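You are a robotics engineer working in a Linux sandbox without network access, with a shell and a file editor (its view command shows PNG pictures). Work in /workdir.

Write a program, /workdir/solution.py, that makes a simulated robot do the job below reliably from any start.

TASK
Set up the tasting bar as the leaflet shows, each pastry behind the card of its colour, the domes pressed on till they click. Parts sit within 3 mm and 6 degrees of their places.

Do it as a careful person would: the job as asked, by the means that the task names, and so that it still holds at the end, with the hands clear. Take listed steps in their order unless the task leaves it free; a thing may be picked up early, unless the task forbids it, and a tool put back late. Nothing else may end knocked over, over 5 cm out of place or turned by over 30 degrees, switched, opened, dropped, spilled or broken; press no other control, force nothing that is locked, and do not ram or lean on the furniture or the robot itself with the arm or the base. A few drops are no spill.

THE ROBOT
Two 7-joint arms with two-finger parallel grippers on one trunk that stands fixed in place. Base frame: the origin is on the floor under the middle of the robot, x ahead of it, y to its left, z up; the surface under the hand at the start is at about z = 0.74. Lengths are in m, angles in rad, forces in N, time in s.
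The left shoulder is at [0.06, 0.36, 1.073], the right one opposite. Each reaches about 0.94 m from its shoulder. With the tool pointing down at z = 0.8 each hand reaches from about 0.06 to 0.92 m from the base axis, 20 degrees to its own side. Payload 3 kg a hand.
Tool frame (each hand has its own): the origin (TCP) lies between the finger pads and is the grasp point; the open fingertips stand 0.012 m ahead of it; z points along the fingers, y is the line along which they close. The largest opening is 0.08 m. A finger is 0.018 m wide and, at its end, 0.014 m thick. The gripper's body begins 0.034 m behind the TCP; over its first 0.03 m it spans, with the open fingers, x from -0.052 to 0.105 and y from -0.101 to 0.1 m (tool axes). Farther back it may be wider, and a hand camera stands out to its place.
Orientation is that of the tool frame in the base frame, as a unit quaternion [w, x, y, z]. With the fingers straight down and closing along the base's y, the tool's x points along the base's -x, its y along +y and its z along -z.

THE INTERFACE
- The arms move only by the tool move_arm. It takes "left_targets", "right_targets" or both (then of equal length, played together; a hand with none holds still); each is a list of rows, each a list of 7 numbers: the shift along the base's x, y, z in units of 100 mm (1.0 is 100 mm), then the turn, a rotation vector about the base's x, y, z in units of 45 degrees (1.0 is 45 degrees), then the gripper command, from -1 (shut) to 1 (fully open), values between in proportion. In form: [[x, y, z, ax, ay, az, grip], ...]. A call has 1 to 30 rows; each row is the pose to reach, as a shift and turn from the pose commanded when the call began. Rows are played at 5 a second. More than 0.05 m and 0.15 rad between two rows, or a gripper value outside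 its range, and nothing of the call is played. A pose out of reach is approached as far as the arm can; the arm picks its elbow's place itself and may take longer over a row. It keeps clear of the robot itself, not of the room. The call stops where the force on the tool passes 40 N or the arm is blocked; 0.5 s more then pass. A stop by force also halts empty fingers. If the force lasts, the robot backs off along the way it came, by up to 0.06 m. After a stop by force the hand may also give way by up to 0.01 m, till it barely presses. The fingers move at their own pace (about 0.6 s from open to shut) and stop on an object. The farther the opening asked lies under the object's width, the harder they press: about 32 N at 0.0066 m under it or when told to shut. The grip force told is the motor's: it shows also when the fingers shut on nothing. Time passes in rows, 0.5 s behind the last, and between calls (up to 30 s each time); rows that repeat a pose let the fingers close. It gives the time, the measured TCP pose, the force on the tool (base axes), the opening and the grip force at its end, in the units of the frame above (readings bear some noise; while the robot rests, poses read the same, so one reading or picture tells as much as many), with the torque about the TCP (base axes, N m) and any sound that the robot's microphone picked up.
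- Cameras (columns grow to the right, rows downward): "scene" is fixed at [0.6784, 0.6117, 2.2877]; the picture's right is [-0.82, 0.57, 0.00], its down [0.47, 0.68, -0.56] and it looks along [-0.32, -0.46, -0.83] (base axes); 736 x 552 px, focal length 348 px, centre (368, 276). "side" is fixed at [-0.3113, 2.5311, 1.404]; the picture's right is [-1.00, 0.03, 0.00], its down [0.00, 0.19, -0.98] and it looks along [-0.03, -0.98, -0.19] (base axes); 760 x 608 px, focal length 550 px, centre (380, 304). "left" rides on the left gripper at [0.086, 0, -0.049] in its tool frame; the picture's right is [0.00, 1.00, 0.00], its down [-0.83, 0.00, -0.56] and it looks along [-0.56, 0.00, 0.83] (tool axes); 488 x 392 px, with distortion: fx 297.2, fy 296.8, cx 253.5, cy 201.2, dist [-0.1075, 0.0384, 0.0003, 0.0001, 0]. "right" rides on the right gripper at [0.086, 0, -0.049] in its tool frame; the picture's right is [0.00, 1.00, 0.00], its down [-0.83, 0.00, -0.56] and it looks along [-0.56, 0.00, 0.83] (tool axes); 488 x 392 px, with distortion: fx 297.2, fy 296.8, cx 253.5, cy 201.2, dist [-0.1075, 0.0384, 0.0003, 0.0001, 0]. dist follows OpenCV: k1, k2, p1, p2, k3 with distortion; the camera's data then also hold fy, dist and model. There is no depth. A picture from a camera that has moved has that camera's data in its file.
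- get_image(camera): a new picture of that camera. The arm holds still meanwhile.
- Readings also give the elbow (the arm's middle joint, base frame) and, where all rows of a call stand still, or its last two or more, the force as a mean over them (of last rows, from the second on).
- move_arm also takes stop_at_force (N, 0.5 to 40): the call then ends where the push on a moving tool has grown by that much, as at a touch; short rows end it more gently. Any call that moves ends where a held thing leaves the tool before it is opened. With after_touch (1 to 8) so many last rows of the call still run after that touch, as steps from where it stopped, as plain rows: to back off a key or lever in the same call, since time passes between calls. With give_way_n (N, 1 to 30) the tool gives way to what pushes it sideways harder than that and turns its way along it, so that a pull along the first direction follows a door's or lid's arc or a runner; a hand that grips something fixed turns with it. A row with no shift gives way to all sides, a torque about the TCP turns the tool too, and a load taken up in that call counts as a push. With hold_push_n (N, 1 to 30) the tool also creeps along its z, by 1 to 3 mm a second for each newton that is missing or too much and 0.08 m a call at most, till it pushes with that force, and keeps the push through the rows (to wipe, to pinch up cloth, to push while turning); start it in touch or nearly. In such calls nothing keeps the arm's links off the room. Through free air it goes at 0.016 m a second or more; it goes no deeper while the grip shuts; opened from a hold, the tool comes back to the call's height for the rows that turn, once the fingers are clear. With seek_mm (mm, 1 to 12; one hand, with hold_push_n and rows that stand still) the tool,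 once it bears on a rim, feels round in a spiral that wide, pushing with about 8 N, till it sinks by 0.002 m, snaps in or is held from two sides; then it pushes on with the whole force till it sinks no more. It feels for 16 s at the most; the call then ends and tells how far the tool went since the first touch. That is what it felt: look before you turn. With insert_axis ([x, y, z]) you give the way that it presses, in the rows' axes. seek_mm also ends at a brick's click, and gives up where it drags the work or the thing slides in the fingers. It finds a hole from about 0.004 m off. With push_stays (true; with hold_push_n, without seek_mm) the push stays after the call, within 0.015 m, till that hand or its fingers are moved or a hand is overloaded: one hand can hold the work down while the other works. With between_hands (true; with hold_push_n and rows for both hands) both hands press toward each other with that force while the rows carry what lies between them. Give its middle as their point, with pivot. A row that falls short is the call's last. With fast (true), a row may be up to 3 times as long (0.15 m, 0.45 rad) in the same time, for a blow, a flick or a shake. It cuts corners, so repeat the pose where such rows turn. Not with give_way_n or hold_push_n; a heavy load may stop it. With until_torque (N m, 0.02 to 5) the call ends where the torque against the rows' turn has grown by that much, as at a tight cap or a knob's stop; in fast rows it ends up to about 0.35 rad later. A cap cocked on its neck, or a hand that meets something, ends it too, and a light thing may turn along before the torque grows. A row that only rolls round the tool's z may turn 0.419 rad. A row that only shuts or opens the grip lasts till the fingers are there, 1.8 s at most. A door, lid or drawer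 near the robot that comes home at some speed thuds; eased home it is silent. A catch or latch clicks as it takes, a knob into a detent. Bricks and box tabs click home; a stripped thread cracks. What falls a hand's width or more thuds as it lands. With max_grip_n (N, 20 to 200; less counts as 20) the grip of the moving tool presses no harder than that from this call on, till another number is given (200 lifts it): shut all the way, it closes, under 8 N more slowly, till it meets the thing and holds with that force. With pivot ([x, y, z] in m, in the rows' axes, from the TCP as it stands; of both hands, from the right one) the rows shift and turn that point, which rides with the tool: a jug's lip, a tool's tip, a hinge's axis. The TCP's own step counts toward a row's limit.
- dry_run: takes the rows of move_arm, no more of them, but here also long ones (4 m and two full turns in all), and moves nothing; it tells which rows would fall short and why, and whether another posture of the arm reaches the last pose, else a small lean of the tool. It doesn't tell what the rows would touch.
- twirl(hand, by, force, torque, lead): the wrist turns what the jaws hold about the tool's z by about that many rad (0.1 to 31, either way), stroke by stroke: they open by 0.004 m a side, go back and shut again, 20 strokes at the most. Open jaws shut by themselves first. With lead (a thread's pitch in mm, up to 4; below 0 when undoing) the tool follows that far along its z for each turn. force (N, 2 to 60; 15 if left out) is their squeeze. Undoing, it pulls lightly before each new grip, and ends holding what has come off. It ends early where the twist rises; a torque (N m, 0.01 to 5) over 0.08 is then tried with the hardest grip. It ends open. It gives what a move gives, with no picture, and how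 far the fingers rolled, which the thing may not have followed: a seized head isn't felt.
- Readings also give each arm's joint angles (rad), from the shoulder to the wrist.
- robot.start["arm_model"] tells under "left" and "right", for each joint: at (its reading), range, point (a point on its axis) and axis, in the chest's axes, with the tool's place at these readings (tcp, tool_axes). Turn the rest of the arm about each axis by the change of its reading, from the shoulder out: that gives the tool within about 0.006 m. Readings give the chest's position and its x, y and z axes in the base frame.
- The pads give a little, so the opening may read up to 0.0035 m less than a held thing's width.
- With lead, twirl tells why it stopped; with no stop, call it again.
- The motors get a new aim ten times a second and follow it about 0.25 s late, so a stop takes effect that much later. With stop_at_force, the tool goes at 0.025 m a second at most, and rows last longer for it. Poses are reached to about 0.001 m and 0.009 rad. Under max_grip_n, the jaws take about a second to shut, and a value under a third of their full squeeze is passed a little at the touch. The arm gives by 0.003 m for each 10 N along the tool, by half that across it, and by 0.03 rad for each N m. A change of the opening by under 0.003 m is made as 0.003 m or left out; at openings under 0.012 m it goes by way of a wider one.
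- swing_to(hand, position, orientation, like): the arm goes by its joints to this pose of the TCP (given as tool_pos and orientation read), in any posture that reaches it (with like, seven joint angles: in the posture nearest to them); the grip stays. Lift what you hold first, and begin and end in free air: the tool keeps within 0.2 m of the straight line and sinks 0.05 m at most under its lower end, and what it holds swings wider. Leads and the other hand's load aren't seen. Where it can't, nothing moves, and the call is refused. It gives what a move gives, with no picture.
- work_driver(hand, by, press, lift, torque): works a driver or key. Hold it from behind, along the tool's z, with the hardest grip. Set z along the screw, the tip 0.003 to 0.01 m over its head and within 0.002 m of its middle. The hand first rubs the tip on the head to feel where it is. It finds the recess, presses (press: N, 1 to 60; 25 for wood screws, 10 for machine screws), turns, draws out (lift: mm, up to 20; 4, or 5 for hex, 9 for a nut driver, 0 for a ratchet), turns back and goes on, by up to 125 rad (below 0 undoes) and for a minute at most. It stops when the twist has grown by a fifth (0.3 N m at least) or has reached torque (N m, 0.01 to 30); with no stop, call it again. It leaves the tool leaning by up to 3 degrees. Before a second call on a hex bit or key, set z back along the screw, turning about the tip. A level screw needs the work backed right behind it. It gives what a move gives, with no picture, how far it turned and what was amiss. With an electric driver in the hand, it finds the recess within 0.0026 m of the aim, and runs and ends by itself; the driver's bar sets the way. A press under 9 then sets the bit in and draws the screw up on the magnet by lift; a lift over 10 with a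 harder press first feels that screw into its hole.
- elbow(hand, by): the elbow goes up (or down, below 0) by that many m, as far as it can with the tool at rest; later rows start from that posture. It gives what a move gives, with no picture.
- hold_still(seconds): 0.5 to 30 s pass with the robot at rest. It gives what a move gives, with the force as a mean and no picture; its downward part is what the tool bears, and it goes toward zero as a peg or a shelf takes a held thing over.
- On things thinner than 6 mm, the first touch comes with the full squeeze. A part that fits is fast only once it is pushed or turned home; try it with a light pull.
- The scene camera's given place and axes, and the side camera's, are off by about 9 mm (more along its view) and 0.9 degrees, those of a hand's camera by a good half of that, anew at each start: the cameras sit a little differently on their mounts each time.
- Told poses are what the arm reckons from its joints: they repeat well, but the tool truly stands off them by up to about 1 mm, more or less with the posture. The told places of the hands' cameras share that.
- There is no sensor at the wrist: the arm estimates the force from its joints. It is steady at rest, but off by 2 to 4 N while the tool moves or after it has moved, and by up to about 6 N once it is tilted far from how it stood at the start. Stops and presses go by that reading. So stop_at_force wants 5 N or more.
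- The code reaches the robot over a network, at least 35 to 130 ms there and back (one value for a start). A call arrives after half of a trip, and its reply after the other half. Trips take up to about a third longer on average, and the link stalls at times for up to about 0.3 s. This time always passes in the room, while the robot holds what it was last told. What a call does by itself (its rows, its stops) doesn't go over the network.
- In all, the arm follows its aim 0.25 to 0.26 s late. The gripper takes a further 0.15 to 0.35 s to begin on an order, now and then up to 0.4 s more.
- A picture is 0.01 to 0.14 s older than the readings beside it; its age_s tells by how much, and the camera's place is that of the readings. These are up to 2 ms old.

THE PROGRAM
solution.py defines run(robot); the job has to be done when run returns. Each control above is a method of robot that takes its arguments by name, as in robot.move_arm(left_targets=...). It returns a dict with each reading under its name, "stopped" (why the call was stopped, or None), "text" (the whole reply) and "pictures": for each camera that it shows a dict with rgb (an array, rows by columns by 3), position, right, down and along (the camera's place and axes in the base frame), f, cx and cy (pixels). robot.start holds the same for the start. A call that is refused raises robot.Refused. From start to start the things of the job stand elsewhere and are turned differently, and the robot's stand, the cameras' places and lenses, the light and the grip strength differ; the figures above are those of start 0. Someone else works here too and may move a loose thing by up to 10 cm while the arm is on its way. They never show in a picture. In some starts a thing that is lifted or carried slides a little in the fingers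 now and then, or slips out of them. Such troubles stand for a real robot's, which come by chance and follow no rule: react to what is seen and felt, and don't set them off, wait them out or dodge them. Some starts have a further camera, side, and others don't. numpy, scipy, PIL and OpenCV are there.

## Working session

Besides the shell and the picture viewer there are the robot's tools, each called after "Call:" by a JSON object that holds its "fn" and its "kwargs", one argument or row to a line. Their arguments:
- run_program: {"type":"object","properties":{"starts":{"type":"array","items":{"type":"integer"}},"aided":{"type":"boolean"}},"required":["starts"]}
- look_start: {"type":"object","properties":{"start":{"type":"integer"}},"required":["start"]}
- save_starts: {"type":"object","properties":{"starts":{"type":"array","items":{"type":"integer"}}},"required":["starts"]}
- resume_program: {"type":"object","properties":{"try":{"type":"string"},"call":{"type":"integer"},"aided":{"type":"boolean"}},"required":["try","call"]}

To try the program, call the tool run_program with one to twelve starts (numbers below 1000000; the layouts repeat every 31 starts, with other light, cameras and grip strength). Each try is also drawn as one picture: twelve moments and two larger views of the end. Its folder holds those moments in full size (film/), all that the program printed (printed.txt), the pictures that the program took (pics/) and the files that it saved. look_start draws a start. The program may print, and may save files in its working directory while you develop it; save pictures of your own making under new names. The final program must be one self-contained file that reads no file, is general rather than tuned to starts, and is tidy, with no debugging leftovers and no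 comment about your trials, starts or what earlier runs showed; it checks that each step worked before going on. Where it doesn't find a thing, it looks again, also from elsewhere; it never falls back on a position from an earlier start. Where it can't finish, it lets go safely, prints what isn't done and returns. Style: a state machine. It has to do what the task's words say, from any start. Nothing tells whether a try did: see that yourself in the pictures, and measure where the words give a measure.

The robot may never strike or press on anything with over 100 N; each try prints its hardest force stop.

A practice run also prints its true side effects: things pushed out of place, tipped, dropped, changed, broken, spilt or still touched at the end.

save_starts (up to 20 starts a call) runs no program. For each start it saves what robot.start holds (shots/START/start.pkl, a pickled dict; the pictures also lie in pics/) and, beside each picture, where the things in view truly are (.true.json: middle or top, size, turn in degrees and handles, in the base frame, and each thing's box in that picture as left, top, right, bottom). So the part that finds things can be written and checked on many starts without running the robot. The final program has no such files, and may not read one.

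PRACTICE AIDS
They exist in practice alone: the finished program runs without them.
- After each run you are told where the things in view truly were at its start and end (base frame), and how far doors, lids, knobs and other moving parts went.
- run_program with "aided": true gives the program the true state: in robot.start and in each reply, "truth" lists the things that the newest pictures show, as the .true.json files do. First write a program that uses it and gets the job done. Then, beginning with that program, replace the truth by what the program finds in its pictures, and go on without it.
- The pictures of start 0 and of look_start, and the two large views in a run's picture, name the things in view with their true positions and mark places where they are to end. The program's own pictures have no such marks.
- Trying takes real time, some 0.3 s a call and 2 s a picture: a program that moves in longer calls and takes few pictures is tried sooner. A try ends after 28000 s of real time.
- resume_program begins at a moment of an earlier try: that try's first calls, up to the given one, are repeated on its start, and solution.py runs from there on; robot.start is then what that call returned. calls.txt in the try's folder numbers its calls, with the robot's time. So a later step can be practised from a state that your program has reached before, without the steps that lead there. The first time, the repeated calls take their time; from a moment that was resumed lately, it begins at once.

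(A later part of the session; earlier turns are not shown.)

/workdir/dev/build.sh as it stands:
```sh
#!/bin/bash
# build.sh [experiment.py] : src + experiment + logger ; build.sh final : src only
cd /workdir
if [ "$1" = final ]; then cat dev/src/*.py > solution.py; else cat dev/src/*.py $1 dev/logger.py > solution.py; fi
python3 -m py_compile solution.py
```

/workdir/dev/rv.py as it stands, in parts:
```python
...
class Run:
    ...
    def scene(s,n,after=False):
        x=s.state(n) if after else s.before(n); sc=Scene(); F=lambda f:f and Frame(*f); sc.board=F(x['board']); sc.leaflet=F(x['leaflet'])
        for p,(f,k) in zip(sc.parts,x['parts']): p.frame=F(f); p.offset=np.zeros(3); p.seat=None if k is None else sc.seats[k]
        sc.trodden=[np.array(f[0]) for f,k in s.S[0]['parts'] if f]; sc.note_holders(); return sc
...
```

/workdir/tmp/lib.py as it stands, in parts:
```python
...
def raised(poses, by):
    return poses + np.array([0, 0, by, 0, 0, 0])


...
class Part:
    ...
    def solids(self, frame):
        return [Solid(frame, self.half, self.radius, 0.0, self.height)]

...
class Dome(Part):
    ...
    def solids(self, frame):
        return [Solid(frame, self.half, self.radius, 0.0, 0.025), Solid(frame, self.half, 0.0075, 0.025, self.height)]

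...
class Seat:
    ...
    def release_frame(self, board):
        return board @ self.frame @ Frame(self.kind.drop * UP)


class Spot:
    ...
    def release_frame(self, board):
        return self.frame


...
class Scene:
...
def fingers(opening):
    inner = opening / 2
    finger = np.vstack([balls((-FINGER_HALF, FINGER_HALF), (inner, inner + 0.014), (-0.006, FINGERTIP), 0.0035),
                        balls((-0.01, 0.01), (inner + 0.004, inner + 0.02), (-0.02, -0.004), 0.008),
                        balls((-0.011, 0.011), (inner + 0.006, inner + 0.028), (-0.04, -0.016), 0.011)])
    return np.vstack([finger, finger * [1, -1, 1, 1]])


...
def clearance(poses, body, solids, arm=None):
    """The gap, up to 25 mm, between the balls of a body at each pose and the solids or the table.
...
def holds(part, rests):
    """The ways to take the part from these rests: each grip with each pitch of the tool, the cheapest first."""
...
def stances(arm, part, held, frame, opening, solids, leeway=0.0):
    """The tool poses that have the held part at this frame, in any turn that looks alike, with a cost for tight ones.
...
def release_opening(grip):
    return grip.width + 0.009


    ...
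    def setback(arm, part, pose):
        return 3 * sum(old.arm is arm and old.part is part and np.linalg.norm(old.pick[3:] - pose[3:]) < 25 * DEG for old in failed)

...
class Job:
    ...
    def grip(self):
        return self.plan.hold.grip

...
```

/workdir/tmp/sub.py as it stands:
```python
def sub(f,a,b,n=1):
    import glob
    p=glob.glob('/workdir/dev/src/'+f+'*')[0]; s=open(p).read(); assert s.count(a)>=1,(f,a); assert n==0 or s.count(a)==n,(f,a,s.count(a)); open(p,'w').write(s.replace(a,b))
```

```bash
cd /workdir; cat dev/src/25_looks.py
```

```text
# ---------------------------------------------------------------- the loose parts
# Tints are (log red/green, log green/blue, log lightness) against the table top.

PASTRY_TINTS = {'green': (-0.35, 0.35, -0.29), 'yellow': (0.05, 0.51, 0.0),
                'purple': (0.18, -0.58, -0.24), 'brown': (0.18, 0.07, -0.68)}
GLAZE_TINT = (0.22, 0.34, -0.27)
OFF_TEAL, OFF_CLEAR = np.array([1.0, -0.6, -0.4]), np.array([2.4, 1.6, -4.0])
OFF_CARD = {'green': (1, -0.8, 0), 'yellow': (-0.3, -0.3, 1), 'purple': (0, 1, -0.8), 'brown': LIGHTER}
FLAVOUR_TESTS = {
    'green': lambda view: (view.red < -0.17) & (view.yellow > 0.15),
    'yellow': lambda view: (view.yellow > 0.42) & (np.abs(view.red - 0.04) < 0.12),
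    'purple': lambda view: (view.yellow < -0.22) & (view.red > 0.0),
    'brown': lambda view: (view.red > 0.08) & (np.abs(view.yellow - 0.06) < 0.1) & (view.light < -0.45)}


def tint_colour(tint):
    log = np.array([tint[0], 0.0, -tint[1]])
    return np.exp(log - log.mean() + tint[2])


def is_white(view):
    return (view.red < -0.035) & (view.yellow < -0.03) & (view.red > -0.2) & (view.light > -0.6)


def is_teal(view):
    return (view.red < -0.25) & (view.yellow < 0.08)


def is_black(view):
    return (view.light < -0.68) & (view.red < 0.07) | (view.light < -0.95) & (view.red < 0.15)


def is_brass(view):
    return (view.yellow > 0.25) & (view.red > -0.08) & (view.red < 0.15) & (view.light < -0.15)


def is_glaze(view):
    return (view.red > 0.13) & (view.yellow > 0.2) & (view.yellow < 0.5)


def is_dark_spot(view):
    return (view.light < cv2.blur(view.light, (31, 31)) - 0.15) & (view.red > 0.0) & (np.abs(view.yellow - 0.12) < 0.18)


def is_lying_brown(view):
    return (view.red - view.yellow > 0.07) & (view.red > 0.1) & (view.yellow > -0.08) & (view.light < -0.4)


def is_lying_black(view):
    return (view.light < -0.45) & (view.red < -0.07) & (view.yellow < -0.08)


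def closed(mask, size=13):
    """The mask without specks, and with gaps like those of lettering filled."""
    mask = cv2.morphologyEx(mask.astype(np.uint8), cv2.MORPH_OPEN, np.ones((2, 2)))
    return cv2.morphologyEx(mask, cv2.MORPH_CLOSE, cv2.getStructuringElement(cv2.MORPH_ELLIPSE, (size, size))) > 0


def is_busy(view):
    return np.abs(view.light - cv2.blur(view.light, (13, 13))) > 0.1


def is_darker(view):
    return view.light < cv2.blur(view.light, (13, 13)) - 0.04


def is_wood(view):
    return (view.red > -0.05) & (view.yellow > -0.06) & (view.light > -1.0)


# A grip: the opening to come with, the width that is held, the height of the fingertips over the part's lowest
# point, the tool's yaw to the part, the grasp point's shift from the middle along the tool's x, a cost, and the
# pitches of the tool that may be used, in degrees.
PITCHES = (0, 10, -10, 20, -20, 28, 35, 42, 48, -42, -48)
Grip = namedtuple('Grip', 'opening width tips yaw shift cost pitches', defaults=(0.0, 0.0, 0.0, PITCHES))

# A rest is a way to stand or lie on a level: the turn away from upright, and the grips that take the part from there.
Rest = namedtuple('Rest', 'turn grips')
UPRIGHT, TOP_AHEAD, FACE_UP, UPSIDE_DOWN = (0, 0, 0), (0, math.pi / 2, 0), (math.pi / 2, 0, 0), (0, math.pi, 0)
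SKIM = 0.0012           # fingertips just over the level


def lying_grips(width, tips, places):
    """Grips across a round part that lies; the places are measured from its hub toward its top, the best first."""
    return [Grip(width + room, width, tips, yaw, -place * math.cos(yaw), 2.0 * rank + cost)
            for rank, place in enumerate(places) for yaw in (0.0, math.pi) for room, cost in ((0.02, 0.0), (0.01, 3.0))]


# A mark tells a part's top from its bottom: points that pass a colour test, and the way they face, if only one.
Mark = namedtuple('Mark', 'test points normal', defaults=[(0, 0, 0)])


class Part:
    """A loose part of the bar. Its frame stands in the middle of its underside."""
    name = ''
    half, radius, height = (0.0, 0.0), 0.0, 0.0
    stands_at = 0.0         # its underside over the table where it is laid out
    seated_at = 0.0         # its underside over the table in its place on the board
    sunk = 0.0              # how deep it sits in that place
    drop = 0.0              # how far over that place it has to be let go
    yaw_step = 0.0          # of the search; 0 for round parts
    rests = ()              # upright first; each of the others is a step farther from it
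    hub = 0.5               # the share of its height at which the middle of its colour lies
    spins = ()              # turns about the vertical that have to be tried, as its colour doesn't show them
    mark = None
    probes = ()             # shifts along its x at which other edges may be taken for its ends
    leans = ()              # turns about its x at which it may be propped up and look as if it lay flat
    play = 0.0              # how far off its place it may seem when it is in
    grip_force = 200.0
    is_soft = False         # a soft part is held between fingers that only just touch it
    stands_free = True      # it stays upright when it is set down on a level
    flip_cost = 0.0         # of setting it down with its back to the front

    def __init__(self, flavour=None):
        self.flavour = flavour
        self.frame = None   # None while it isn't known where it is
        self.seat = None    # its place on the board, once it is there
        self.offset = None  # from the middle of that place, as last seen
        self.is_askew = False   # it has to be stood up on the table before it can be gripped well

    def __str__(self):
        return f'{self.flavour} {self.name}' if self.flavour else self.name

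    def solids(self, frame):
        return [Solid(frame, self.half, self.radius, 0.0, self.height)]

    def middle(self, frame):
        return frame((0, 0, self.height / 2))

    def lowest(self, frame):
        return min(solid.bounds[0][2] for solid in self.solids(frame))

    def extent(self, rest):
        """Half its size along the level's axes when it rests like this."""
        return np.abs(turn(rest.turn)) @ (*np.add(self.half, self.radius), self.height / 2)

    def resting(self, rest):
        """Its frame when it rests like this with its hub over the origin."""
        frame = Frame((0, 0, 0), turn(rest.turn)) @ Frame(-self.hub * self.height * UP)
        return Frame(-self.lowest(frame) * UP) @ frame

    def rests_near(self, frame):
        """The rest that is most like this frame, and those that are not much less so."""
        def upward(axes):
            x, y, z = axes[2]
            return np.array([abs(x), abs(y), z] if self.yaw_step else [math.hypot(x, y), z])

        likeness = np.array([upward(turn(rest.turn)) @ upward(frame.axes) for rest in self.rests])
        return [self.rests[i] for i in np.argsort(-likeness) if likeness[i] > likeness.max() - 0.6]

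    def like(self, frame, other):
        """Of the frames in which the part looks the same as in this one, the one turned most like the other."""
        if self.yaw_step:
            return like(frame, other)
        x, y, _ = other.axes[:, 0] @ frame.axes
        return frame.moved((0, 0, 0, 0, 0, math.atan2(y, x)))

    def turned_over(self, frame):
        return frame.moved((0, 0, self.height, 0, math.pi, 0))

    def has_colour(self, view):
        return self.patches()[0].test(view)

    def resting_patches(self, rest):
        x, y, z = self.extent(rest)
        radius = self.radius * (rest.turn != TOP_AHEAD)
        return self.patches() if rest.turn == UPRIGHT else [Patch(self.has_colour, z, (x - radius, y - radius), radius, 0.01)]

    def patches(self):
        """What shows of it from above when it stands upright."""
        raise NotImplementedError

    def outline(self, eye):
        raise NotImplementedError

    def held_outline(self, eye):
        return self.outline(eye)

    def lying_outline(self, eye):
        return self.outline(eye)

    def sunk_outline(self, eye):
        """What shows of the outline where the part sits in a well, a slot or a holder."""
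        outline = self.outline(eye)
        return outline[outline[:, 2] > self.sunk]


class Cup(Part):
    name, radius, height, seated_at, sunk = 'cup', 0.026, 0.02, 0.022, 0.008
    rests, grip_force = [Rest(UPRIGHT, [Grip(0.068, 0.051, 0.011)])], 20.0
    BODY = revolved([(0.0238, 0), (0.0258, 0.003), (0.0258, 0.02)])

    def patches(self):
        return [Patch(is_white, 0.02, (0, 0), 0.026, 0.01)]

    def outline(self, eye):
        return self.rim_outline(eye) if unit(eye)[2] > 0.93 else silhouette(self.BODY, eye, 80, OFF_WHITE)

    @staticmethod
    def rim_outline(eye):
        return np.vstack([edge_ring((0, 0, 0.0197), 0.026, 48, OFF_WHITE), edge_ring((0, 0, 0.0197), 0.0233, 48, -OFF_WHITE)])


class Pastry(Part):
    name, radius, height, stands_at, seated_at, sunk = 'pastry', 0.0195, 0.0244, 0.004, 0.0275, 0.0145
    drop, play, grip_force, is_soft = 0.0055, 0.003, 20.0, True
    rests = [Rest(UPRIGHT, [Grip(0.056, 0.0366, 0.011), Grip(0.046, 0.0366, 0.011, cost=1.0)]),
             Rest(TOP_AHEAD, lying_grips(0.0366, 0.004, (0.008, 0.0))
                  + [Grip(0.052, 0.0366, 0.011 + 0.0025 * k, yaw, 0.0, 4.0 * k, [0]) for k in range(3) for yaw in (0.0, math.pi)]),
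             Rest(UPSIDE_DOWN, [Grip(0.054, 0.0366, 0.003)])]
    mark = Mark(is_glaze, revolved([(0.005, height)], 8), UP)
    CENTRING = Rest(UPRIGHT, [Grip(0.052, 0.0382, 0.0165)])     # over the rim of its cup
    BODY = revolved([(0.0165, 0), (0.0191, 0.0042), (0.0191, 0.0202), (0.0143, 0.0244)])

    def patches(self):
        dough = FLAVOUR_TESTS[self.flavour]
        return [Patch(is_glaze, 0.024, (0, 0), 0.008, 0.008),
                Patch(lambda view: dough(view) | is_glaze(view), 0.022, (0, 0), 0.019, 0.008),
                Patch(lambda view: ~dough(view), 0.024, (0, 0), 0.009, 0.008)]

    def has_colour(self, view):
        dough = FLAVOUR_TESTS[self.flavour](view)
        return dough | is_glaze(view) & (cv2.blur(1.0 * dough, (35, 35)) > 0.3)

    def outline(self, eye, stretch=(1.0, 1.0, 1.0)):
        dough = tint_colour(PASTRY_TINTS[self.flavour])
        glaze = edge_ring((0, 0, self.height), 0.009, 50, unit(dough - tint_colour(GLAZE_TINT)))
        glaze[:, :3] *= stretch
        body = silhouette(self.BODY * stretch, eye, 50, unit(dough.mean() - dough))
        return np.vstack([glaze, body]) if unit(eye - self.height * UP)[2] > 0.2 else body

    def held_outline(self, eye):
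        return self.outline(eye, (1.0, 0.94, 1.03))


class Dome(Part):
    name, radius, height, seated_at, sunk = 'dome', 0.0295, 0.04, 0.038, 0.005
    hub, spins = 0.85, np.arange(20, 360, 20) * DEG
    # Tipped over, it lies on its knob and shoulder. It is taken by its skirt and set on its rim, from where it drops upright.
    rests = [Rest(UPRIGHT, [Grip(0.04, 0.0145, 0.029)]), Rest((0, 42 * DEG, 0), []),
             Rest((0, 133 * DEG, 0), [Grip(0.076, 0.056, 0.021, math.pi, -0.0175, pitches=(-35, -38))] + lying_grips(0.056, 0.021, [-0.022]))]
    SHELL = revolved([(0.029, 0), (0.029, 0.005), (0.0255, 0.018), (0.019, 0.025)])
    KNOB = revolved([(0.0074, 0.03), (0.0074, 0.039), (0.0065, 0.04)])
    STEM = revolved([(0.005, 0.0254)])

    def solids(self, frame):
        return [Solid(frame, self.half, self.radius, 0.0, 0.025), Solid(frame, self.half, 0.0075, 0.025, self.height)]

    @property
    def grip_force(self):
        return 20.0 if self.is_askew else Part.grip_force

    def lowest(self, frame):
        return frame(np.vstack([self.SHELL, self.KNOB]))[:, 2].min()

    def patches(self):
        return self.resting_patches(self.rests[0])

    def resting_patches(self, rest):
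        return [Patch(is_teal, self.resting(rest)(0.035 * UP)[2], (0, 0), 0.008, 0.008)]

    def outline(self, eye):
        knob = silhouette(self.KNOB, eye, 60, OFF_TEAL)
        return knob[(knob[:, 2] > 0.0301) | (knob[:, 3:5] @ unit(eye[:2]) < 0.3 * np.linalg.norm(knob[:, 3:5], axis=1))]

    def held_outline(self, eye):
        outline = silhouette(np.vstack([self.KNOB, self.STEM]), eye, 200, OFF_TEAL)
        return outline[(outline[:, 2] > 0.039) | (outline[:, 2] < 0.0255)]

    def lying_outline(self, eye):
        shell = silhouette(self.SHELL, eye, 60, OFF_CLEAR)
        shell[:, 6:9] *= 3
        return np.vstack([silhouette(np.vstack([self.KNOB, self.STEM]), eye, 80, OFF_TEAL), shell])


class Card(Part):
    name, half, height, stands_at, seated_at, sunk = 'card', (0.025, 0.0015), 0.036, 0.0105, 0.018, 0.012
    yaw_step, play, grip_force, stands_free, flip_cost = 10 * DEG, 0.003, 20.0, False, 20.0
    rests = [Rest(UPRIGHT, [Grip(0.064, 0.05, 0.0155, 90 * DEG)]),
             Rest(FACE_UP, [Grip(0.062, 0.05, SKIM, -90 * DEG, -0.014, pitches=(56, 63, 70))]
                  + [Grip(width + 0.01, width, SKIM, (yaw + flip) * DEG, side * reach, 1.0 + 4 * abs(side), PITCHES[:5 if side else None])
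                     for width, reach, yaw in ((0.05, 0.019, 90), (0.036, 0.025, 0)) for flip in (0, 180) for side in (0, 0.6, -0.6, 1, -1)])]
    mark = Mark(is_busy, corners(np.linspace(-0.012, 0.012, 12), [0], (0.024, 0.026, 0.028)))
    leans = (-45 * DEG, 45 * DEG)
    SHEET = corners((-0.025, 0.025), (-0.0015, 0.0015), (0, 0.036))
    LETTERING = (0.0191, 0.0306)

    def patches(self):
        test = is_dark_spot if self.flavour == 'brown' else FLAVOUR_TESTS[self.flavour]
        return [Patch(test, 0.032, (0.023, 0), 0.003, 0.012)]

    def has_colour(self, view):
        return closed((is_lying_brown if self.flavour == 'brown' else FLAVOUR_TESTS[self.flavour])(view), 25)

    def outline(self, eye):
        """Its edges, but not beside the lettering, which would be taken for them; and the foot and top of the lettering."""
        edges = silhouette(self.SHEET, eye, 120, np.array(OFF_CARD[self.flavour]))
        edges = edges[np.abs(edges[:, 2] - np.mean(self.LETTERING)) > 0.0075]
        x, off_letters = (0.01, LIGHTER) if self.flavour == 'yellow' else (0.017, -LIGHTER)
        y = math.copysign(self.half[1], eye[1])
        lines = [edge_line((-x, y, z), (x, y, z), side * UP, 25, off_letters, 3.0) for side, z in zip((-1, 1), self.LETTERING)]
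        return np.vstack([edges] + lines * bool(abs(unit(eye - self.height * UP)[1]) > 0.25))


class Pot(Part):
    name, radius, height, seated_at, sunk = 'toothpick pot', 0.017, 0.066, 0.016, 0.014
    rests = [Rest(UPRIGHT, [Grip(0.056, 0.033, 0.031)]),
             Rest(TOP_AHEAD, lying_grips(0.033, SKIM, (0.005, -0.012))),
             Rest(UPSIDE_DOWN, [Grip(0.056, 0.033, 0.025)])]
    mark = Mark(lambda view: is_brass(view) & ~is_busy(view), revolved([(0.008, 0.006)], 8))
    BODY = revolved([(0.0153, 0), (0.0168, 0.002), (0.0168, 0.046)])

    def solids(self, frame):
        return [Solid(frame, self.half, self.radius, low, high) for low, high in ((0.046, self.height), (0.0, 0.046))]

    def patches(self):
        return [Patch(is_brass, z, (0, 0), 0.016, 0.01) for z in (0.018, 0.034)]

    def has_colour(self, view):
        return closed((view.yellow - view.red > 0.13) & (view.red > -0.1))

    def outline(self, eye, redder=0.0):
        return silhouette(self.BODY, eye, 80, np.array([redder, -1.0 - redder, 1.0]))

    def held_outline(self, eye):
        outline = self.outline(eye, 0.6)
        return outline[outline[:, 2] < 0.0455]

    def sunk_outline(self, eye):
        outline = self.outline(eye, 1.2)
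        return outline[outline[:, 2] > self.sunk]


class Rod(Part):
    name, radius, height, stands_at, seated_at, sunk = 'rod', 0.008, 0.131, 0.008, 0.014, 0.016
    rests = [Rest(UPRIGHT, [Grip(0.04, 0.015, 0.093)]), Rest(TOP_AHEAD, lying_grips(0.015, SKIM, (0.035, 0.046, 0.02, 0.0, -0.025)))]
    SHAFT = revolved([(0.0077, 0.017), (0.0077, 0.1185)])
    FOOT = revolved([(0.0037, 0), (0.0047, 0.001), (0.0047, 0.017)])

    def solids(self, frame):
        return [Solid(frame, self.half, 0.0047, 0.0, self.height), Solid(frame, self.half, self.radius, 0.017, 0.119)]

    def patches(self):
        return [Patch(is_black, z, (0, 0), 0.007, 0.008) for z in (0.03, 0.065, 0.1)]

    def has_colour(self, view):
        return is_lying_black(view)

    def outline(self, eye):
        return silhouette(self.SHAFT, eye, 120, LIGHTER)

    def lying_outline(self, eye):
        pin = silhouette(self.FOOT, eye, 40, LIGHTER)
        return np.vstack([self.outline(eye), pin[pin[:, 2] < 0.012]])

    def held_outline(self, eye):
        shaft, pin = silhouette(self.SHAFT, eye, 240, LIGHTER), silhouette(self.FOOT, eye, 50, LIGHTER)
        return np.vstack([shaft[(shaft[:, 2] < 0.03) & (np.abs(shaft[:, 5]) < 0.4)], pin[pin[:, 2] < 0.01]])


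class Sign(Part):
    name, half, height, seated_at, sunk, yaw_step = 'sign', (0.12, 0.009), 0.045, 0.13, 0.015, 4 * DEG
    play = 0.002
    rests = [Rest(UPRIGHT, [Grip(opening, 0.018, tips, shift=shift, cost=cost + 20 * shift)
                            for opening, tips, cost in ((0.04, 0.025, 0.0), (0.028, 0.029, 2.0), (0.026, 0.033, 9.0))
                            for shift in (0.046, 0.055, 0.064, 0.073)]),
             Rest(TOP_AHEAD, [Grip(0.04, 0.018, 0.208, math.pi, -0.006)]),
             Rest(FACE_UP, [Grip(0.064, 0.045, SKIM, yaw, shift, cost) for yaw in (0, math.pi)
                            for shift, cost in ((-0.095, 0.0), (0.0, 3.0))]),
             Rest(UPSIDE_DOWN, [Grip(0.04, 0.018, 0.018, yaw, -0.102) for yaw in (0, math.pi)])]
    mark = Mark(is_darker, corners((0.0115, 0.0125), [-0.009], np.linspace(0.016, 0.03, 8)), (0, -1, 0))    # between its two words
    probes = (-0.006, -0.004, -0.002, 0.002, 0.004, 0.006)
    BLOCK = corners((-0.12, 0.12), (-0.009, 0.009), (0, 0.045))

    def patches(self):
        return [Patch(is_teal, 0.04, (0.12, 0.009), 0, 0.015)]

    def has_colour(self, view):
        return closed(is_teal(view), 25)

    def outline(self, eye):
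        brinks = [edge_line((x, -0.007, self.height), (x, 0.007, self.height), unit((x, 0, 0)), 12, OFF_TEAL)
                  for x in (-0.12, 0.12) if eye[0] / x > 1 and eye[2] > 2 * self.height]
        return np.vstack([silhouette(self.BLOCK, eye, 240, OFF_TEAL), *brinks])

    def lying_outline(self, eye):
        face = self.BLOCK[self.BLOCK[:, 1] * eye[1] > 0]
        return silhouette(face, eye, 240, OFF_TEAL) if abs(unit(eye)[1]) > 0.5 else self.outline(eye)

    def sunk_outline(self, eye):
        return self.outline(eye)


class Seat:
    """A place on the board, and the places that have to be filled before it."""
    cost = 0.0

    def __init__(self, kind, x, y, flavour=None, needs=()):
        self.kind, self.flavour, self.needs = kind, flavour, needs
        self.frame = upright((x, y, kind.seated_at))
        self.depth = kind.sunk - kind.drop      # how far the part is brought in before it is let go

    def __str__(self):
        return str(self.kind(self.flavour))

    def takes(self, part):
        return isinstance(part, self.kind) and part.flavour == self.flavour

    def release_frame(self, board):
        return board @ self.frame @ Frame(self.kind.drop * UP)


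class Spot:
    """A place off the board where a part can be set down for a while."""

    def __init__(self, frame, depth=0.0, cost=0.0):
        self.frame, self.depth, self.cost = frame, depth, cost

    def release_frame(self, board):
        return self.frame


def list_seats():
    """The places in the order of the leaflet's steps."""
    cups = [Seat(Cup, x, WELL_Y) for x in WELL_X]
    pastries = [Seat(Pastry, x, WELL_Y, flavour, [cup]) for x, flavour, cup in zip(WELL_X, FLAVOURS, cups)]
    domes = [Seat(Dome, x, WELL_Y, needs=[pastry]) for x, pastry in zip(WELL_X, pastries)]
    cards = [Seat(Card, x, SLOT_Y, flavour) for x, flavour in zip(WELL_X, FLAVOURS)]
    rods = [Seat(Rod, x, HOLE_Y) for x in HOLE_X]
    return cups + pastries + domes + cards + [Seat(Pot, POT_WELL_X, WELL_Y)] + rods + [Seat(Sign, 0.0, HOLE_Y, needs=rods)]
```

```bash
cd /workdir; cat dev/src/30_scene.py; cat tmp/fn.sh; cat tmp/mkexp.py; cat tmp/b_go.py
```

```text
# ---------------------------------------------------------------- where everything is

Holder = namedtuple('Holder', 'kind margin half_width height')
HOLDERS = (Holder(Pastry, 0.045, 0.036, 0.009), Holder(Card, 0.045, 0.016, 0.023), Holder(Rod, 0.022, 0.018, 0.025))
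LEAST_MERIT, SURE_SHARE = 0.3, 0.7
SEAT_TOLERANCE = 0.004
LEDGES = corners((-0.186, 0.186), (-0.046, 0.046), [BOARD_TOP])
LEVEL = 5 * DEG         # a part that leans more than this is not standing


class Scene:
    """What is known about the things on the table."""

    def __init__(self):
        self.board = self.leaflet = None
        self.holders = {}
        self.seats = list_seats()
        self.parts = ([Sign(), Pot()] + [Cup() for _ in WELL_X] + [Pastry(flavour) for flavour in FLAVOURS]
                      + [Dome() for _ in WELL_X] + [Rod() for _ in HOLE_X] + [Card(flavour) for flavour in FLAVOURS])
        self.trodden = []       # places where things have stood, which are surely on the table
        self.mistaken = []      # (part, its middle) where the hand did not find it

    # ---- the board

    def move_board(self, frame):
        self.board = frame
        for part in self.parts:
            if part.seat:
                self.put(part, part.seat, part.offset)

    def put(self, part, seat, offset):
        part.seat, part.frame, part.offset = seat, self.board @ seat.frame, offset

    def is_filled(self, seat):
        return any(part.seat is seat for part in self.parts)

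    def is_covered(self, seat):
        return any(seat in part.seat.needs for part in self.parts if part.seat)

    def below(self, part):
        """The seats that such a part is put on top of."""
        return {seat for own in self.seats if own.takes(part) for need in own.needs for seat in (need, *need.needs)}

    def open_seats(self):
        return [seat for seat in self.seats if not self.is_filled(seat) and all(map(self.is_filled, seat.needs))]

    def on_board(self, place):
        return bool(np.all(np.abs(self.board.local(place)[:2]) < BOARD_HALF))

    def measure_board(self, view, board, seat, load):
        """Fits the board to one view, most exactly at this seat; the load's solids hide a part of it."""
        view = view.without([*load, *self.part_solids()])
        return fit_body([view], board_outline, board, (0.002, 0.002, 0, 0, 0, 0.004), about=board @ seat.frame)

    def centre_on_cup(self, view, board, seat):
        """The board shifted so that this seat lies in the middle of its cup, which has some play in its well."""
        nominal = upright(board((*seat.frame.origin[:2], Cup.seated_at)))
        fit = fit_body([view], Cup.rim_outline, nominal, (0.001, 0.001, 0, 0, 0, 0), (6, 3, 2))
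        shift = fit.frame.origin - nominal.origin
        return Frame(shift) @ board if fit.share > 0.45 and fit.count > 25 and np.linalg.norm(shift) < 0.0025 else board

    def find_in_seat(self, view, board, part, seat):
        """The fit of a part in its seat, and how far it is off the middle; for a pastry, off the middle of its cup."""
        fit = self.measure(part, [view], board @ seat.frame)
        if isinstance(part, Pastry):
            board = self.centre_on_cup(view.without(part.solids(fit.frame)), board, seat)
        return fit, fit.frame.origin - board(seat.frame.origin)

    def find_board_again(self, views):
        views = [view.without(self.part_solids()) for view in views]
        guesses = [self.board] + [like(found, self.board) for found in [spot_board(views)] if found]
        fits = [fit_body(views, board_outline, guess, (0.01, 0.01, 0, 0, 0, 0.05), (6, 3, 2)) for guess in guesses]
        self.move_board(max(fits, key=lambda fit: fit.count).frame)

    # ---- what is in the way

    def furniture(self):
        """The board, the leaflet with its stand, and the tray, rack and stand that the parts are laid out in."""
        solids = [Solid(self.board, BOARD_HALF, 0.0, 0.0, BOARD_TOP), *self.holders.values()] if self.board else []
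        if self.leaflet:
            sheet = self.leaflet.moved((0, 0, 0.004, -LEAFLET_LEAN, 0, 0)).moved((0, 0.05, 0, 0, 0, 0))
            solids.append(Solid(sheet, (LEAFLET_HALF, 0.05), 0.002, 0.0, LEAFLET_LENGTH))
        return solids

    def part_solids(self, but=None):
        return [solid for part in self.parts if part.frame and part is not but for solid in part.solids(part.frame)]

    def solids(self, but=None):
        return self.furniture() + self.part_solids(but)

    def lacking(self, parts):
        """The scene as it would be without these parts."""
        scene = copy.copy(self)
        scene.parts = [part for part in self.parts if part not in parts]
        return scene

    def note_holders(self):
        """Infers each holder from the parts that stand in it."""
        for holder in HOLDERS:
            places = [part.frame.origin for part in self.parts if isinstance(part, holder.kind) and part.frame
                      and abs(part.frame.origin[2] - TABLE_Z - part.stands_at) < 0.001]
            old = self.holders.get(holder)
            if len(places) > 1 and (old is None or old.distance(np.array(places)).max() > 0):
                a, b = max(itertools.combinations(places, 2), key=lambda pair: apart(*pair))
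                frame = upright((*(a + b)[:2] / 2, TABLE_Z), math.atan2(b[1] - a[1], b[0] - a[0]))
                self.holders[holder] = Solid(frame, (apart(a, b) / 2 + holder.margin, holder.half_width), 0.0, 0.0, holder.height)

    def fallback_spots(self, part):
        """Where the part can be put back: where it is now, or elsewhere on the table."""
        home = [Spot(part.frame, part.sunk * is_sunk(part.frame))]
        others = self.free_spots(part, part.rests_near(part.frame)[0], 3)[:6]
        return others + home if part.is_askew or self.on_board(part.frame.origin) else home + others

    def free_spots(self, part, rest, count=8):
        """Spots for this rest on the table, among the places where things have stood, as far from all else as can be.

        A small part may also go on a corner of the board, where a leaning hand has room below it.
        """
        hull = cv2.convexHull(np.array(self.trodden, np.float32)[:, :2].copy())
        grid = np.array([p for p in corners(np.arange(*WORK_X, 0.02), np.arange(*WORK_Y, 0.02), [TABLE_Z])
                         if cv2.pointPolygonTest(hull, (p[0], p[1]), False) > 0 and apart(p, (0, 0)) < 0.75])
        size, others = max(part.extent(rest)[:2]), self.part_solids(but=part)
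        room = np.min([solid.distance(grid + 0.008 * UP) for solid in self.furniture() + others], axis=0) - size
        places = []
        while len(places) < count and room.max() > 0.035:
            best = grid[np.argmax(room)]
            places.append((Frame(best), 100 * max(0.0, 0.13 - room.max())))
            room[np.linalg.norm(grid - best, axis=1) < 0.07] = 0.0
        places += [(self.board @ Frame(ledge), 8.0) for ledge in LEDGES
                   if size < 0.026 and all(solid.distance(self.board(ledge + 0.01 * UP)) > size for solid in others)]
        yaws = np.arange(4) * 90 * DEG if rest.turn in (TOP_AHEAD, FACE_UP) else np.arange(4 if part.yaw_step else 1) * 45 * DEG
        return [Spot(place @ upright((0, 0, 0), yaw) @ part.resting(rest), cost=cost) for place, cost in places for yaw in yaws]

    # ---- finding parts

    def clear_of(self, view, part, frame):
        """The view without the other things that stand between the camera and a part at this frame."""
        points = np.unique(np.vstack([solid.hull for solid in part.solids(frame)]), axis=0)
        rays = points[:, None] + unit(view.place - points)[:, None] * np.arange(0, 0.12, 0.006)[:, None]
        low, high = rays.min(axis=(0, 1)), rays.max(axis=(0, 1))
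        others = self.lacking([other for other in self.parts if isinstance(other, Dome) or other.seat in self.below(part)])
        gaps = {solid: solid.distance(rays) for solid in others.solids(but=part)
                if np.all(solid.bounds[0] < high) and np.all(solid.bounds[1] > low)}
        return view.without([solid for solid, gap in gaps.items() if np.any(gap[gap[:, 0] > 0.002] < 0)])

    def measure(self, part, views, frame, reaches=(8, 4, 2), may_turn=True, rise=0.0, lean=0.0):
        """Fits a part near this frame to the nearest views that show it, with this slack in height and lean."""
        line = frame(corners(np.array([0, -0.7, 0.7]) * part.half[0], [0], [0.6 * part.height]))
        near = sorted((view for view in views if view.inside(view.project(line)).any()),
                      key=lambda view: np.linalg.norm(view.place - line[0]))
        near = [self.clear_of(view, part, frame) for view in near[:4]]
        if not near:
            return Fit(frame, 0.0, 0, 0)
        slack = (0.01, 0.01, rise, lean, lean, may_turn * (10 * DEG if frame.tilt > 45 * DEG else part.yaw_step))
        shape = part.sunk_outline if is_sunk(frame) else part.lying_outline if frame.tilt > 45 * DEG else part.outline
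        fit = fit_body(near, shape, frame, slack, reaches, Frame(part.middle(frame)))
        starts = [fit.frame @ Frame((shift, 0, 0)) for shift in part.probes if fit.share > LEAST_MERIT]
        return max([fit] + [fit_body(near, shape, start, slack, (3, 2), Frame(part.middle(start))) for start in starts],
                   key=lambda fit: fit.count)

    def could_stand(self, part, frame):
        """Whether the part could be at this frame: not inside the board, and clear of the other known things."""
        if self.on_board(part.middle(frame)) and part.middle(frame)[2] < TABLE_Z + BOARD_TOP:
            return False
        if is_sunk(frame) and self.furniture()[0].distance(frame.origin) < 0 and not any(
                apart(self.board(seat.frame.origin), frame.origin) < 0.012 for seat in self.seats):
            return False
        others = self.lacking([other for other in self.parts if other.seat in self.below(part)]).part_solids(but=part)
        if self.leaflet:
            others.append(Solid(self.leaflet.moved((0, 0.2, 0, 0, 0, 0)), (LEAFLET_HALF, 0.2), 0.0, 0.0, 1.0))
        return all(solid.distance(part.middle(frame)) > min(0.6 * part.radius + 0.002, 0.4 * part.height) for solid in others)

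    def touches_others(self, part, frame):
        shell = load_balls(part, frame)
        return any(np.min(solid.distance(shell[:, :3]) - shell[:, 3]) < 0.002 for solid in self.solids(but=part))

    def is_borne(self, part, frame):
        """Whether a part at this frame reaches down to the table or touches something else."""
        height = part.lowest(frame) - TABLE_Z
        return -0.006 < height and (height < 0.005 or self.touches_others(part, frame))

    def candidates(self, part, views, level, window=None):
        """Where such parts may stand on this level: (merit, frame), best first."""
        found = []
        for score, frame in spot(views, part.patches(), level, window, 0.002, part.yaw_step, 0.15, 8):
            if self.could_stand(part, frame) and (window or self.on_board(frame.origin) == (level > TABLE_Z + 0.012)):
                fit = self.measure(part, views, frame)
                if fit.count > 12:
                    trust = 1.0 if window else self.trust(part, views, frame)
                    found.append((fit.share * math.sqrt(score) * trust, like(fit.frame, FACING_ROBOT)))
        return sorted(found, key=lambda entry: -entry[0])

    def measure_fallen(self, part, views, frame):
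        """Fits a part that rests about at this frame, either way up; flat, unless it fits clearly better leaning on something."""
        def doubt(found):
            is_flat, depth = abs(part.lowest(found) - part.lowest(frame)) < 1e-5, TABLE_Z - 0.001 - part.lowest(found)
            return 0.0 if is_flat else (0.08 if self.touches_others(part, found) else 0.2) + 40 * max(0.0, depth)

        def best_fit(start):
            middle = Frame(part.height / 2 * UP)
            props = [Frame(0.01 * UP) @ start @ middle.moved((0, 0, 0, lean, 0, 0)) @ middle.inverse() for lean in part.leans]
            hub = Frame(start(part.hub * part.height * UP))
            spun = [upright(hub.origin, spin) @ hub.inverse() @ start for spin in part.spins if start.tilt > 90 * DEG]
            fits = [self.measure(part, views, guess, (12, 6, 3, 2)) for guess in [start] + spun]
            fits += [self.measure(part, views, guess, (16, 12, 8, 4, 2), True, 0.01, 15 * DEG) for guess in [start] + props]
            return max((fit._replace(share=fit.share - doubt(fit.frame)) for fit in fits), key=lambda fit: fit.share)

        ways_up = [best_fit(frame)]
        if len(part.rests) > 1 and ways_up[0].share > LEAST_MERIT:
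            ways_up.append(best_fit(part.turned_over(ways_up[0].frame)))
        return max(ways_up, key=lambda fit: fit.share + mark_evidence(views, part.mark, fit.frame))

    def fallen_candidates(self, part, views):
        """Where such parts may lie or lean: (merit, frame)."""
        def bare(level):
            return [view.without(solid for solid in others if solid.bounds[1][2] > level + 0.013) for view in views]

        found, others = [], self.part_solids()
        for rest, level in itertools.product([rest for rest in part.rests if rest.grips], TABLE_Z + np.array([0, 0.02, BOARD_TOP, 0.052])):
            yaw_step = part.yaw_step or (rest.turn == TOP_AHEAD) * 6 * DEG
            for _, place in spot(bare(level), part.resting_patches(rest), level, None, 0.003, yaw_step, 0.2, 5):
                frame, share, *_ = self.measure_fallen(part, views, place @ part.resting(rest))
                if share > 0.35 and self.is_borne(part, frame) and self.could_stand(part, frame):
                    fill = colour_fill(bare(part.lowest(frame) + 0.003), part, frame)
                    found.append((share * min(1.0, share / SURE_SHARE) * fill * self.trust(part, views, frame), frame))
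        return found

    def trust(self, part, views, frame):
        """From 0 to 1: how little speaks against a part at this frame, far from where it was known to be."""
        place = part.middle(frame)
        doubts = sum(math.exp(-np.sum((old - place) ** 2) / 0.012 ** 2) for other, old in self.mistaken if str(other) == str(part))
        return on_table(views, upright((*place[:2], TABLE_Z))) * min(1.0, 1 + mark_evidence(views, part.mark, frame)) * 0.75 ** doubts

    def is_hidden(self, part, view):
        """Whether too little of a fallen part shows in this view to tell anything."""
        return part.is_askew and self.measure(part, [view], part.frame, (2,)).seen < 40

    def find_near(self, part, views, frame, reach):
        """The frame of the part if it stands within reach of this frame and on its level, else None."""
        fit = self.measure(part, views, frame)
        if fit.share > SURE_SHARE and fit.count > 25 and apart(fit.frame.origin, frame.origin) < 0.005:
            return fit.frame
        if frame.tilt > LEVEL:
            fit = self.measure(part, views, frame, (20, 12, 6, 3, 2))
            return fit.frame if fit.share > 0.35 and fit.count > 20 and apart(fit.frame.origin, frame.origin) < reach else None
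        found = self.candidates(part, views, frame.origin[2], (frame.origin, reach + part.radius + max(part.half) + 0.02))
        found = [(merit / (1 + apart(at.origin, frame.origin) / 0.05), at) for merit, at in found
                 if merit > LEAST_MERIT and apart(at.origin, frame.origin) < reach]
        return like(max(found, key=lambda entry: entry[0])[1], frame) if found else None

    def review(self, views):
        """Measures the known parts again and forgets those that are not there any more."""
        for part in self.parts:
            if part.seat and not self.is_covered(part.seat):
                fit = self.measure(part, views, part.frame, (4, 2))
                if fit.share < 0.25 or apart(fit.frame.origin, part.frame.origin) > 2 * SEAT_TOLERANCE:
                    part.seat = part.frame = None
            elif part.frame and not part.seat:
                part.frame = self.find_near(part, views, part.frame, 0.015)

    def find_missing(self, views, everywhere, least_merit=LEAST_MERIT):
        """Looks for every part whose place isn't known: where such parts are laid out, or on every level."""
        for _, group in itertools.groupby([part for part in self.parts if not part.frame], key=str):
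            group = list(group)
            first = group[0]
            heights = {first.stands_at: 1.0}
            if everywhere:
                heights = dict.fromkeys([0.0, BOARD_TOP, first.seated_at + first.sunk] + [first.seated_at] * (first.name != 'dome'), 0.9) | heights
            found = [(merit * weight, frame) for height, weight in heights.items()
                     for merit, frame in self.candidates(first, views, TABLE_Z + height)]
            if everywhere:
                found += [(0.8 * merit, frame) for merit, frame in self.fallen_candidates(first, views)]
            for merit, frame in sorted(found, key=lambda entry: -entry[0]):
                if group and merit > least_merit and self.could_stand(group[0], frame):
                    self.note_found(group.pop(0), frame)
        self.note_holders()

    def note_found(self, part, frame):
        part.frame = frame = upright(frame.origin, frame.yaw) if frame.tilt < LEVEL else frame
        part.is_askew = frame.tilt > LEVEL or is_sunk(frame) and self.on_board(frame.origin)
        self.trodden.append(part.middle(frame))
        for seat in self.open_seats():
            offset = frame.origin - self.board(seat.frame.origin)
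            is_down = frame.tilt < LEVEL and abs(offset[2]) < 0.35 * part.sunk
            if seat.takes(part) and is_down and apart(offset, (0, 0)) < SEAT_TOLERANCE + part.play:
                self.put(part, seat, offset)


FACING_ROBOT = upright((0, 0, 0), -90 * DEG)


def is_sunk(frame):
    """Whether a part at this frame stands in a holder or in the board rather than on a level."""
    height = frame.origin[2] - TABLE_Z
    return frame.tilt < LEVEL and height > 0.006 and abs(height - BOARD_TOP) > 0.001


def colour_share(view, part, frame):
    """The share of a part at this frame that shows its colour; None if the view has too little of it."""
    points = part.solids(frame)[-1].hull
    pixels = view.project(np.vstack([points.mean(axis=0) + scale * (points - points.mean(axis=0)) for scale in (0.3, 0.6, 0.8)]))
    seen = view.sees(pixels)
    return sample(part.has_colour(view).astype(np.float32), pixels[seen]).mean() if seen.mean() > 0.4 else None


def colour_fill(views, part, frame):
    """From 0 to 1: how well the part's colour fills this frame in the nearest views; 0 if it is seen only once."""
    shares = (colour_share(view, part, frame) for view in sorted(views, key=lambda view: np.linalg.norm(view.place - frame.origin)))
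    fills = list(itertools.islice((share for share in shares if share is not None), 5))
    return float(np.clip(2 * np.mean(fills) - 0.8, 0, 1)) if len(fills) > 1 else 0.0


def mark_evidence(views, mark, frame):
    """How clearly the views show the mark of a part at this frame; below zero if they show that it isn't there."""
    votes, weights = 0.0, 1e-9
    for view in views if mark else ():
        front = frame.moved((0, 0, 0, 0, 0, math.pi * (frame.local(view.place)[1] > 0)))
        eye, pixels = front.local(view.place), view.project(front(mark.points))
        if view.sees(pixels).all() and (not np.any(mark.normal) or unit(eye) @ mark.normal > 0.25):
            votes += (sample(mark.test(view).astype(np.float32), pixels).mean() - 0.35) / (eye @ eye)
            weights += 1 / (eye @ eye)
    return votes / weights


def on_table(views, frame):
    """From 0 to 1: how surely this place is seen from several sides with wood, not the floor, round it."""
    ring = frame(edge_ring((0, 0, 0), 0.06, 24, LIGHTER)[:, :3])
    votes = [sample(is_wood(view).astype(np.float32), pixels)[view.sees(pixels)]
             for view in views for pixels in [view.project(ring)]]
    sides = sum(len(vote) > 12 for vote in votes)
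    return min(1.0, np.concatenate(votes).mean() / 0.65) * (1.0 if sides > 1 else 0.8) if sides else 0.0


def measure_held(view, part, held, least_share):
    """Fits a part in the fingers; it may have slid up or down since it was last seen at `held`.

    A flat part may also lean or be turned a little; that is believed if more than the least share fits.
    """
    def fit(down):
        slack = (0.0003 if down else 0.0007, 0.0003, 0.0015 if down else 0.0, 0, DEG + 0.2 * part.yaw_step, 0.1 * part.yaw_step)
        return fit_body([view], part.held_outline, Frame(-down * UP) @ before, slack, (4, 2) if down else (7, 4, 2), about=level)

    before, level = view.tool @ held, upright(view.tool.origin, tool_pose(view.tool, 0.0)[3])
    stayed = fit(0.0)
    slid = max((fit(0.003 * steps) for steps in (-2, -1, 1, 2, 3, 4, 5, 6, 7, 8)), key=lambda fit: fit.share)
    if slid.share > max(0.6, stayed.share + 0.2) and slid.count > 20:
        return slid._replace(frame=Frame((slid.frame.origin - before.origin) * UP) @ before)
    return stayed if part.yaw_step and stayed.share > least_share else stayed._replace(frame=before)
mkinj () 
{ 
    ( echo;
    echo "SEED=$1; KINDS=$2; DROP=$3";
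    cat dev/exp_inject.py ) > tmp/exp.py;
    dev/build.sh tmp/exp.py
}
"mkexp.py RUN call body.py : solution.py = src + state of that run at that call + body"
import sys; sys.path.insert(0,'/workdir/dev')
from rv import *
import base64,subprocess
R=Run(sys.argv[1]); n=int(sys.argv[2]); x=[s for s in R.S if s['n1']<=n][-1]; st=R.L[0][2]
blob=base64.b64encode(pickle.dumps(dict(x=x,arm_model=st['arm_model'],chest=st['chest position'],trodden=[np.array(f[0]) for f,k in R.S[0]['parts'] if f],first=R.S[0]))).decode()
open('/workdir/tmp/exp.py','w').write('''
import pickle as _p,base64 as _b
_S=_p.loads(_b.b64decode(%r))
def restore(robot):
    _p.dump(_S,open('parent.pkl','wb'))
    robot.start.setdefault('arm_model',_S['arm_model']); robot.start.setdefault('chest position',_S['chest'])
    job=Job(robot); x=_S['x']; sc=job.scene; F=lambda f:f and Frame(*f); sc.board=F(x['board']); sc.leaflet=F(x['leaflet'])
    for y in (_S['first'],x):
        for p,(f,k) in zip(sc.parts,y['parts']): p.frame=F(f); p.offset=np.zeros(3); p.seat=None if k is None else sc.seats[k]
        sc.note_holders()
    sc.trodden=_S['trodden']; job.surveys=1
    for a in job.arms:
        c=x['cams'][a.name]; a.camera=Camera.__new__(Camera); a.camera.seat=Frame(*c[0]); a.camera.correction=c[1]; a.camera.table_tint=c[2]
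        p=a.pose; a.yaw=math.atan2(p[1]-a.shoulder[1],p[0]-a.shoulder[0])+a.side*a.read('joint angles')[6]*(1 if a.side>0 else 1)*a.side*a.side
        a.asked_opening=0.0 if a.squeeze>8 else a.opening
    return job,x
'''%blob+open(sys.argv[3]).read())
subprocess.run(['/workdir/dev/build.sh','tmp/exp.py'])
def run(robot):
    job,x=restore(robot); job.arm=max(job.arms,key=lambda a:np.linalg.norm(a.pose[:3]-a.park[:3])); job.lost_at=job.arm.pose[:3]
    job.part=lost=job.scene.parts[x['part']]
    choose=Job.choose
    Job.choose=lambda self: State.FINISH if lost.seat and not (isinstance(lost,Pastry) and np.linalg.norm(lost.offset)>CENTRED) or self.given_up else choose(self)
    job.run()
```

```bash
cd /workdir; cat > tmp/e.py <<'E'
from sub import sub
sub('40','def stances(arm, part, held, frame, opening, solids, leeway=0.0):','def stances(arm, part, held, frame, openings, solids, leeway=0.0):')
sub('40','''    With some leeway the fingers may be tried where they might touch something.
''','''    The fingers need room at each of the openings; with some leeway they may be tried where they might touch something.
''')
sub('40','''    finger_gap = np.min([clearance(raised(poses, z), fingers(opening), solids) for z in (0.0, 0.015, 0.03)], axis=0)
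''','''    jaws = np.vstack([fingers(opening) for opening in openings])
    finger_gap = np.min([clearance(raised(poses, z), jaws, solids) for z in (0.0, 0.015, 0.03)], axis=0)
''')
sub('40','''def release_opening(grip):
    return grip.width + 0.009
''','''def release_opening(grip):
    return grip.width + 0.009


def pick_stances(arm, part, hold, solids):
    return stances(arm, part, hold.frame, part.frame, (hold.grip.opening, hold.grip.width), solids, 0.003 * part.is_askew)


def place_stances(arm, part, held, grip, frame, solids):
    return stances(arm, part, held, frame, [release_opening(grip)], solids)
''')
sub('40','''                    picks[part] = [pick._replace(cost=pick.cost + setback(arm, part, pick.pose)) for pick in
                                   stances(arm, part, hold.frame, part.frame, hold.grip.opening, solids[part], 0.003 * part.is_askew)]
''','''                    picks[part] = [pick._replace(cost=pick.cost + setback(arm, part, pick.pose))
                                   for pick in pick_stances(arm, part, hold, solids[part])]
''')
sub('40','''                    places[seat] = stances(arm, part, hold.frame, seat.release_frame(scene.board),
                                           release_opening(hold.grip), solids[part])
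''','''                    places[seat] = place_stances(arm, part, hold.frame, hold.grip, seat.release_frame(scene.board), solids[part])
''')
sub('40','''             for hold in holds(part, [part.CENTRING]) for arm in arms
             for stance in stances(arm, part, hold.frame, part.frame, hold.grip.opening, scene.solids(but=part))]
''','''             for hold in holds(part, [part.CENTRING]) for arm in arms for stance in pick_stances(arm, part, hold, scene.solids(but=part))]
''')
sub('50','options = stances(arm, part, self.held, self.seat.release_frame(scene.board), release_opening(self.grip), scene.solids())','options = place_stances(arm, part, self.held, self.grip, self.seat.release_frame(scene.board), scene.solids())')
sub('50','if not part.is_soft and abs(arm.opening - self.grip.width) > 0.004:','if abs(arm.opening - self.grip.width) > (0.007 if part.is_soft else 0.004):')
E
(cd tmp; python3 e.py); grep -n "stances(" -r dev/src dev/*.py tmp/*.py | cut -c1-170 | head -20; dev/build.sh dev/none.py; time python3 dev/smoke.py 042_start59 | tail -5; python3 tmp/mkexp.py 035_start10 597 tmp/b_go.py
```

```text
dev/src/40_plan.py:23:def stances(arm, part, held, frame, openings, solids, leeway=0.0):
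dev/src/40_plan.py:55:def pick_stances(arm, part, hold, solids):
dev/src/40_plan.py:56:    return stances(arm, part, hold.frame, part.frame, (hold.grip.opening, hold.grip.width), solids, 0.003 * part.is_askew)
dev/src/40_plan.py:59:def place_stances(arm, part, held, grip, frame, solids):
dev/src/40_plan.py:60:    return stances(arm, part, held, frame, [release_opening(grip)], solids)
dev/src/40_plan.py:87:                                   for pick in pick_stances(arm, part, hold, solids[part])]
dev/src/40_plan.py:89:                    places[seat] = place_stances(arm, part, hold.frame, hold.grip, seat.release_frame(scene.board), solids[part])
dev/src/40_plan.py:166:             for hold in holds(part, [part.CENTRING]) for arm in arms for stance in pick_stances(arm, part, hold, scene.solids(but=part))]
dev/src/50_job.py:299:        options = place_stances(arm, part, self.held, self.grip, self.seat.release_frame(scene.board), scene.solids())
dev/rv.py:50:            st=stances(a,part,h.frame,part.frame,h.grip.opening,sc.solids(but=part))
tmp/cardfeas.py:18:                st=stances(a,p,h.frame,se.release_frame(sc.board),.059,sc2.solids(but=p))
tmp/cardfeas.py:24:    st=stances(arms[0],p,h.frame,upright((.6,.3,.74),np.pi)@p.resting(rest),.064,[])+stances(arms[0],p,h.frame,upright((.6,.3,.74),np.pi/2)@p.resting(r
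tmp/e.py:2:sub('40','def stances(arm, part, held, frame, opening, solids, leeway=0.0):','def stances(arm, part, held, frame, openings, solids, leeway=0.0):')
tmp/e.py:16:def pick_stances(arm, part, hold, solids):
tmp/e.py:17:    return stances(arm, part, hold.frame, part.frame, (hold.grip.opening, hold.grip.width), solids, 0.003 * part.is_askew)
tmp/e.py:20:def place_stances(arm, part, held, grip, frame, solids):
tmp/e.py:21:    return stances(arm, part, held, frame, [release_opening(grip)], solids)
tmp/e.py:24:                                   stances(arm, part, hold.frame, part.frame, hold.grip.opening, solids[part], 0.003 * part.is_askew)]
tmp/e.py:26:                                   for pick in pick_stances(arm, part, hold, solids[part])]
tmp/e.py:28:sub('40','''                    places[seat] = stances(arm, part, hold.frame, seat.release_frame(scene.board),
returned after 659
aim approach carry check choose finish grasp insert press release survey
real	0m55.258s
user	1m6.900s
sys	0m0.796s
```

Call:
{"fn": "resume_program", "kwargs": {
  "try": "035_start10",
  "call": 597,
  "aided": true
}}

```text
start 10: the program ran to its end; ended at 1138 s after 178 calls; force stops 0; side effects: none; picture: runs/047_start10/film.png
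truly, at the start (base frame, m): tasting board middle [0.574, -0.008, 0.755], turned -97.0 degrees; sample cup middle [0.811, 0.459, 0.75], turned 5.0 degrees; green bakpia pastry middle [0.749, 0.207, 0.756], turned 91.0 degrees; green flavour card middle [0.722, -0.158, 0.768], turned -89.0 degrees; sample cup middle [0.874, 0.236, 0.75], turned 154.0 degrees; yellow bakpia pastry middle [0.746, 0.327, 0.756], turned 91.0 degrees; yellow flavour card middle [0.723, -0.318, 0.768], turned -89.0 degrees; sample cup middle [0.482, 0.357, 0.75], turned -43.0 degrees; purple bakpia pastry middle [0.75, 0.147, 0.756], turned 91.0 degrees; purple flavour card middle [0.721, -0.078, 0.768], turned -89.0 degrees; sample cup middle [0.63, 0.419, 0.75], turned -102.0 degrees; brown bakpia pastry middle [0.747, 0.267, 0.756], turned 91.0 degrees; brown flavour card middle [0.722, -0.238, 0.768], turned -89.0 degrees; sign rod middle [0.78, 0.055, 0.813], turned 90.0 degrees; sign rod middle [0.78, -0.015, 0.813], turned 90.0 degrees; tasting sign middle [0.363, 0.01, 0.762], turned -109.0 degrees
truly, at the end (base frame, m): tasting board middle [0.574, -0.007, 0.755], turned -97.0 degrees; sample cup middle [0.573, -0.018, 0.772], turned 7.0 degrees; green bakpia pastry middle [0.591, 0.137, 0.779], turned 102.0 degrees; green flavour card middle [0.722, -0.158, 0.768], turned -89.0 degrees; sample cup middle [0.563, -0.097, 0.772], turned 157.0 degrees; yellow bakpia pastry middle [0.582, 0.06, 0.779], turned 96.0 degrees; yellow flavour card middle [0.723, -0.318, 0.768], turned -89.0 degrees; sample cup middle [0.582, 0.06, 0.772], turned -40.0 degrees; purple bakpia pastry middle [0.573, -0.018, 0.779], turned 102.0 degrees; purple flavour card middle [0.721, -0.078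, 0.768], turned -89.0 degrees; sample cup middle [0.591, 0.137, 0.772], turned -97.0 degrees; brown bakpia pastry middle [0.563, -0.096, 0.779], turned 123.0 degrees; brown flavour card middle [0.722, -0.238, 0.768], turned -89.0 degrees; sign rod middle [0.78, 0.055, 0.813], turned 90.0 degrees; sign rod middle [0.78, -0.015, 0.813], turned 90.0 degrees; tasting sign middle [0.363, 0.01, 0.762], turned -109.0 degrees
Not done: dome
Not done: dome
Not done: dome
Not done: dome
Not done: green card
Not done: yellow card
Not done: purple card
Not done: brown card
Not done: toothpick pot
Not done: rod
Not done: rod
Not done: sign
```

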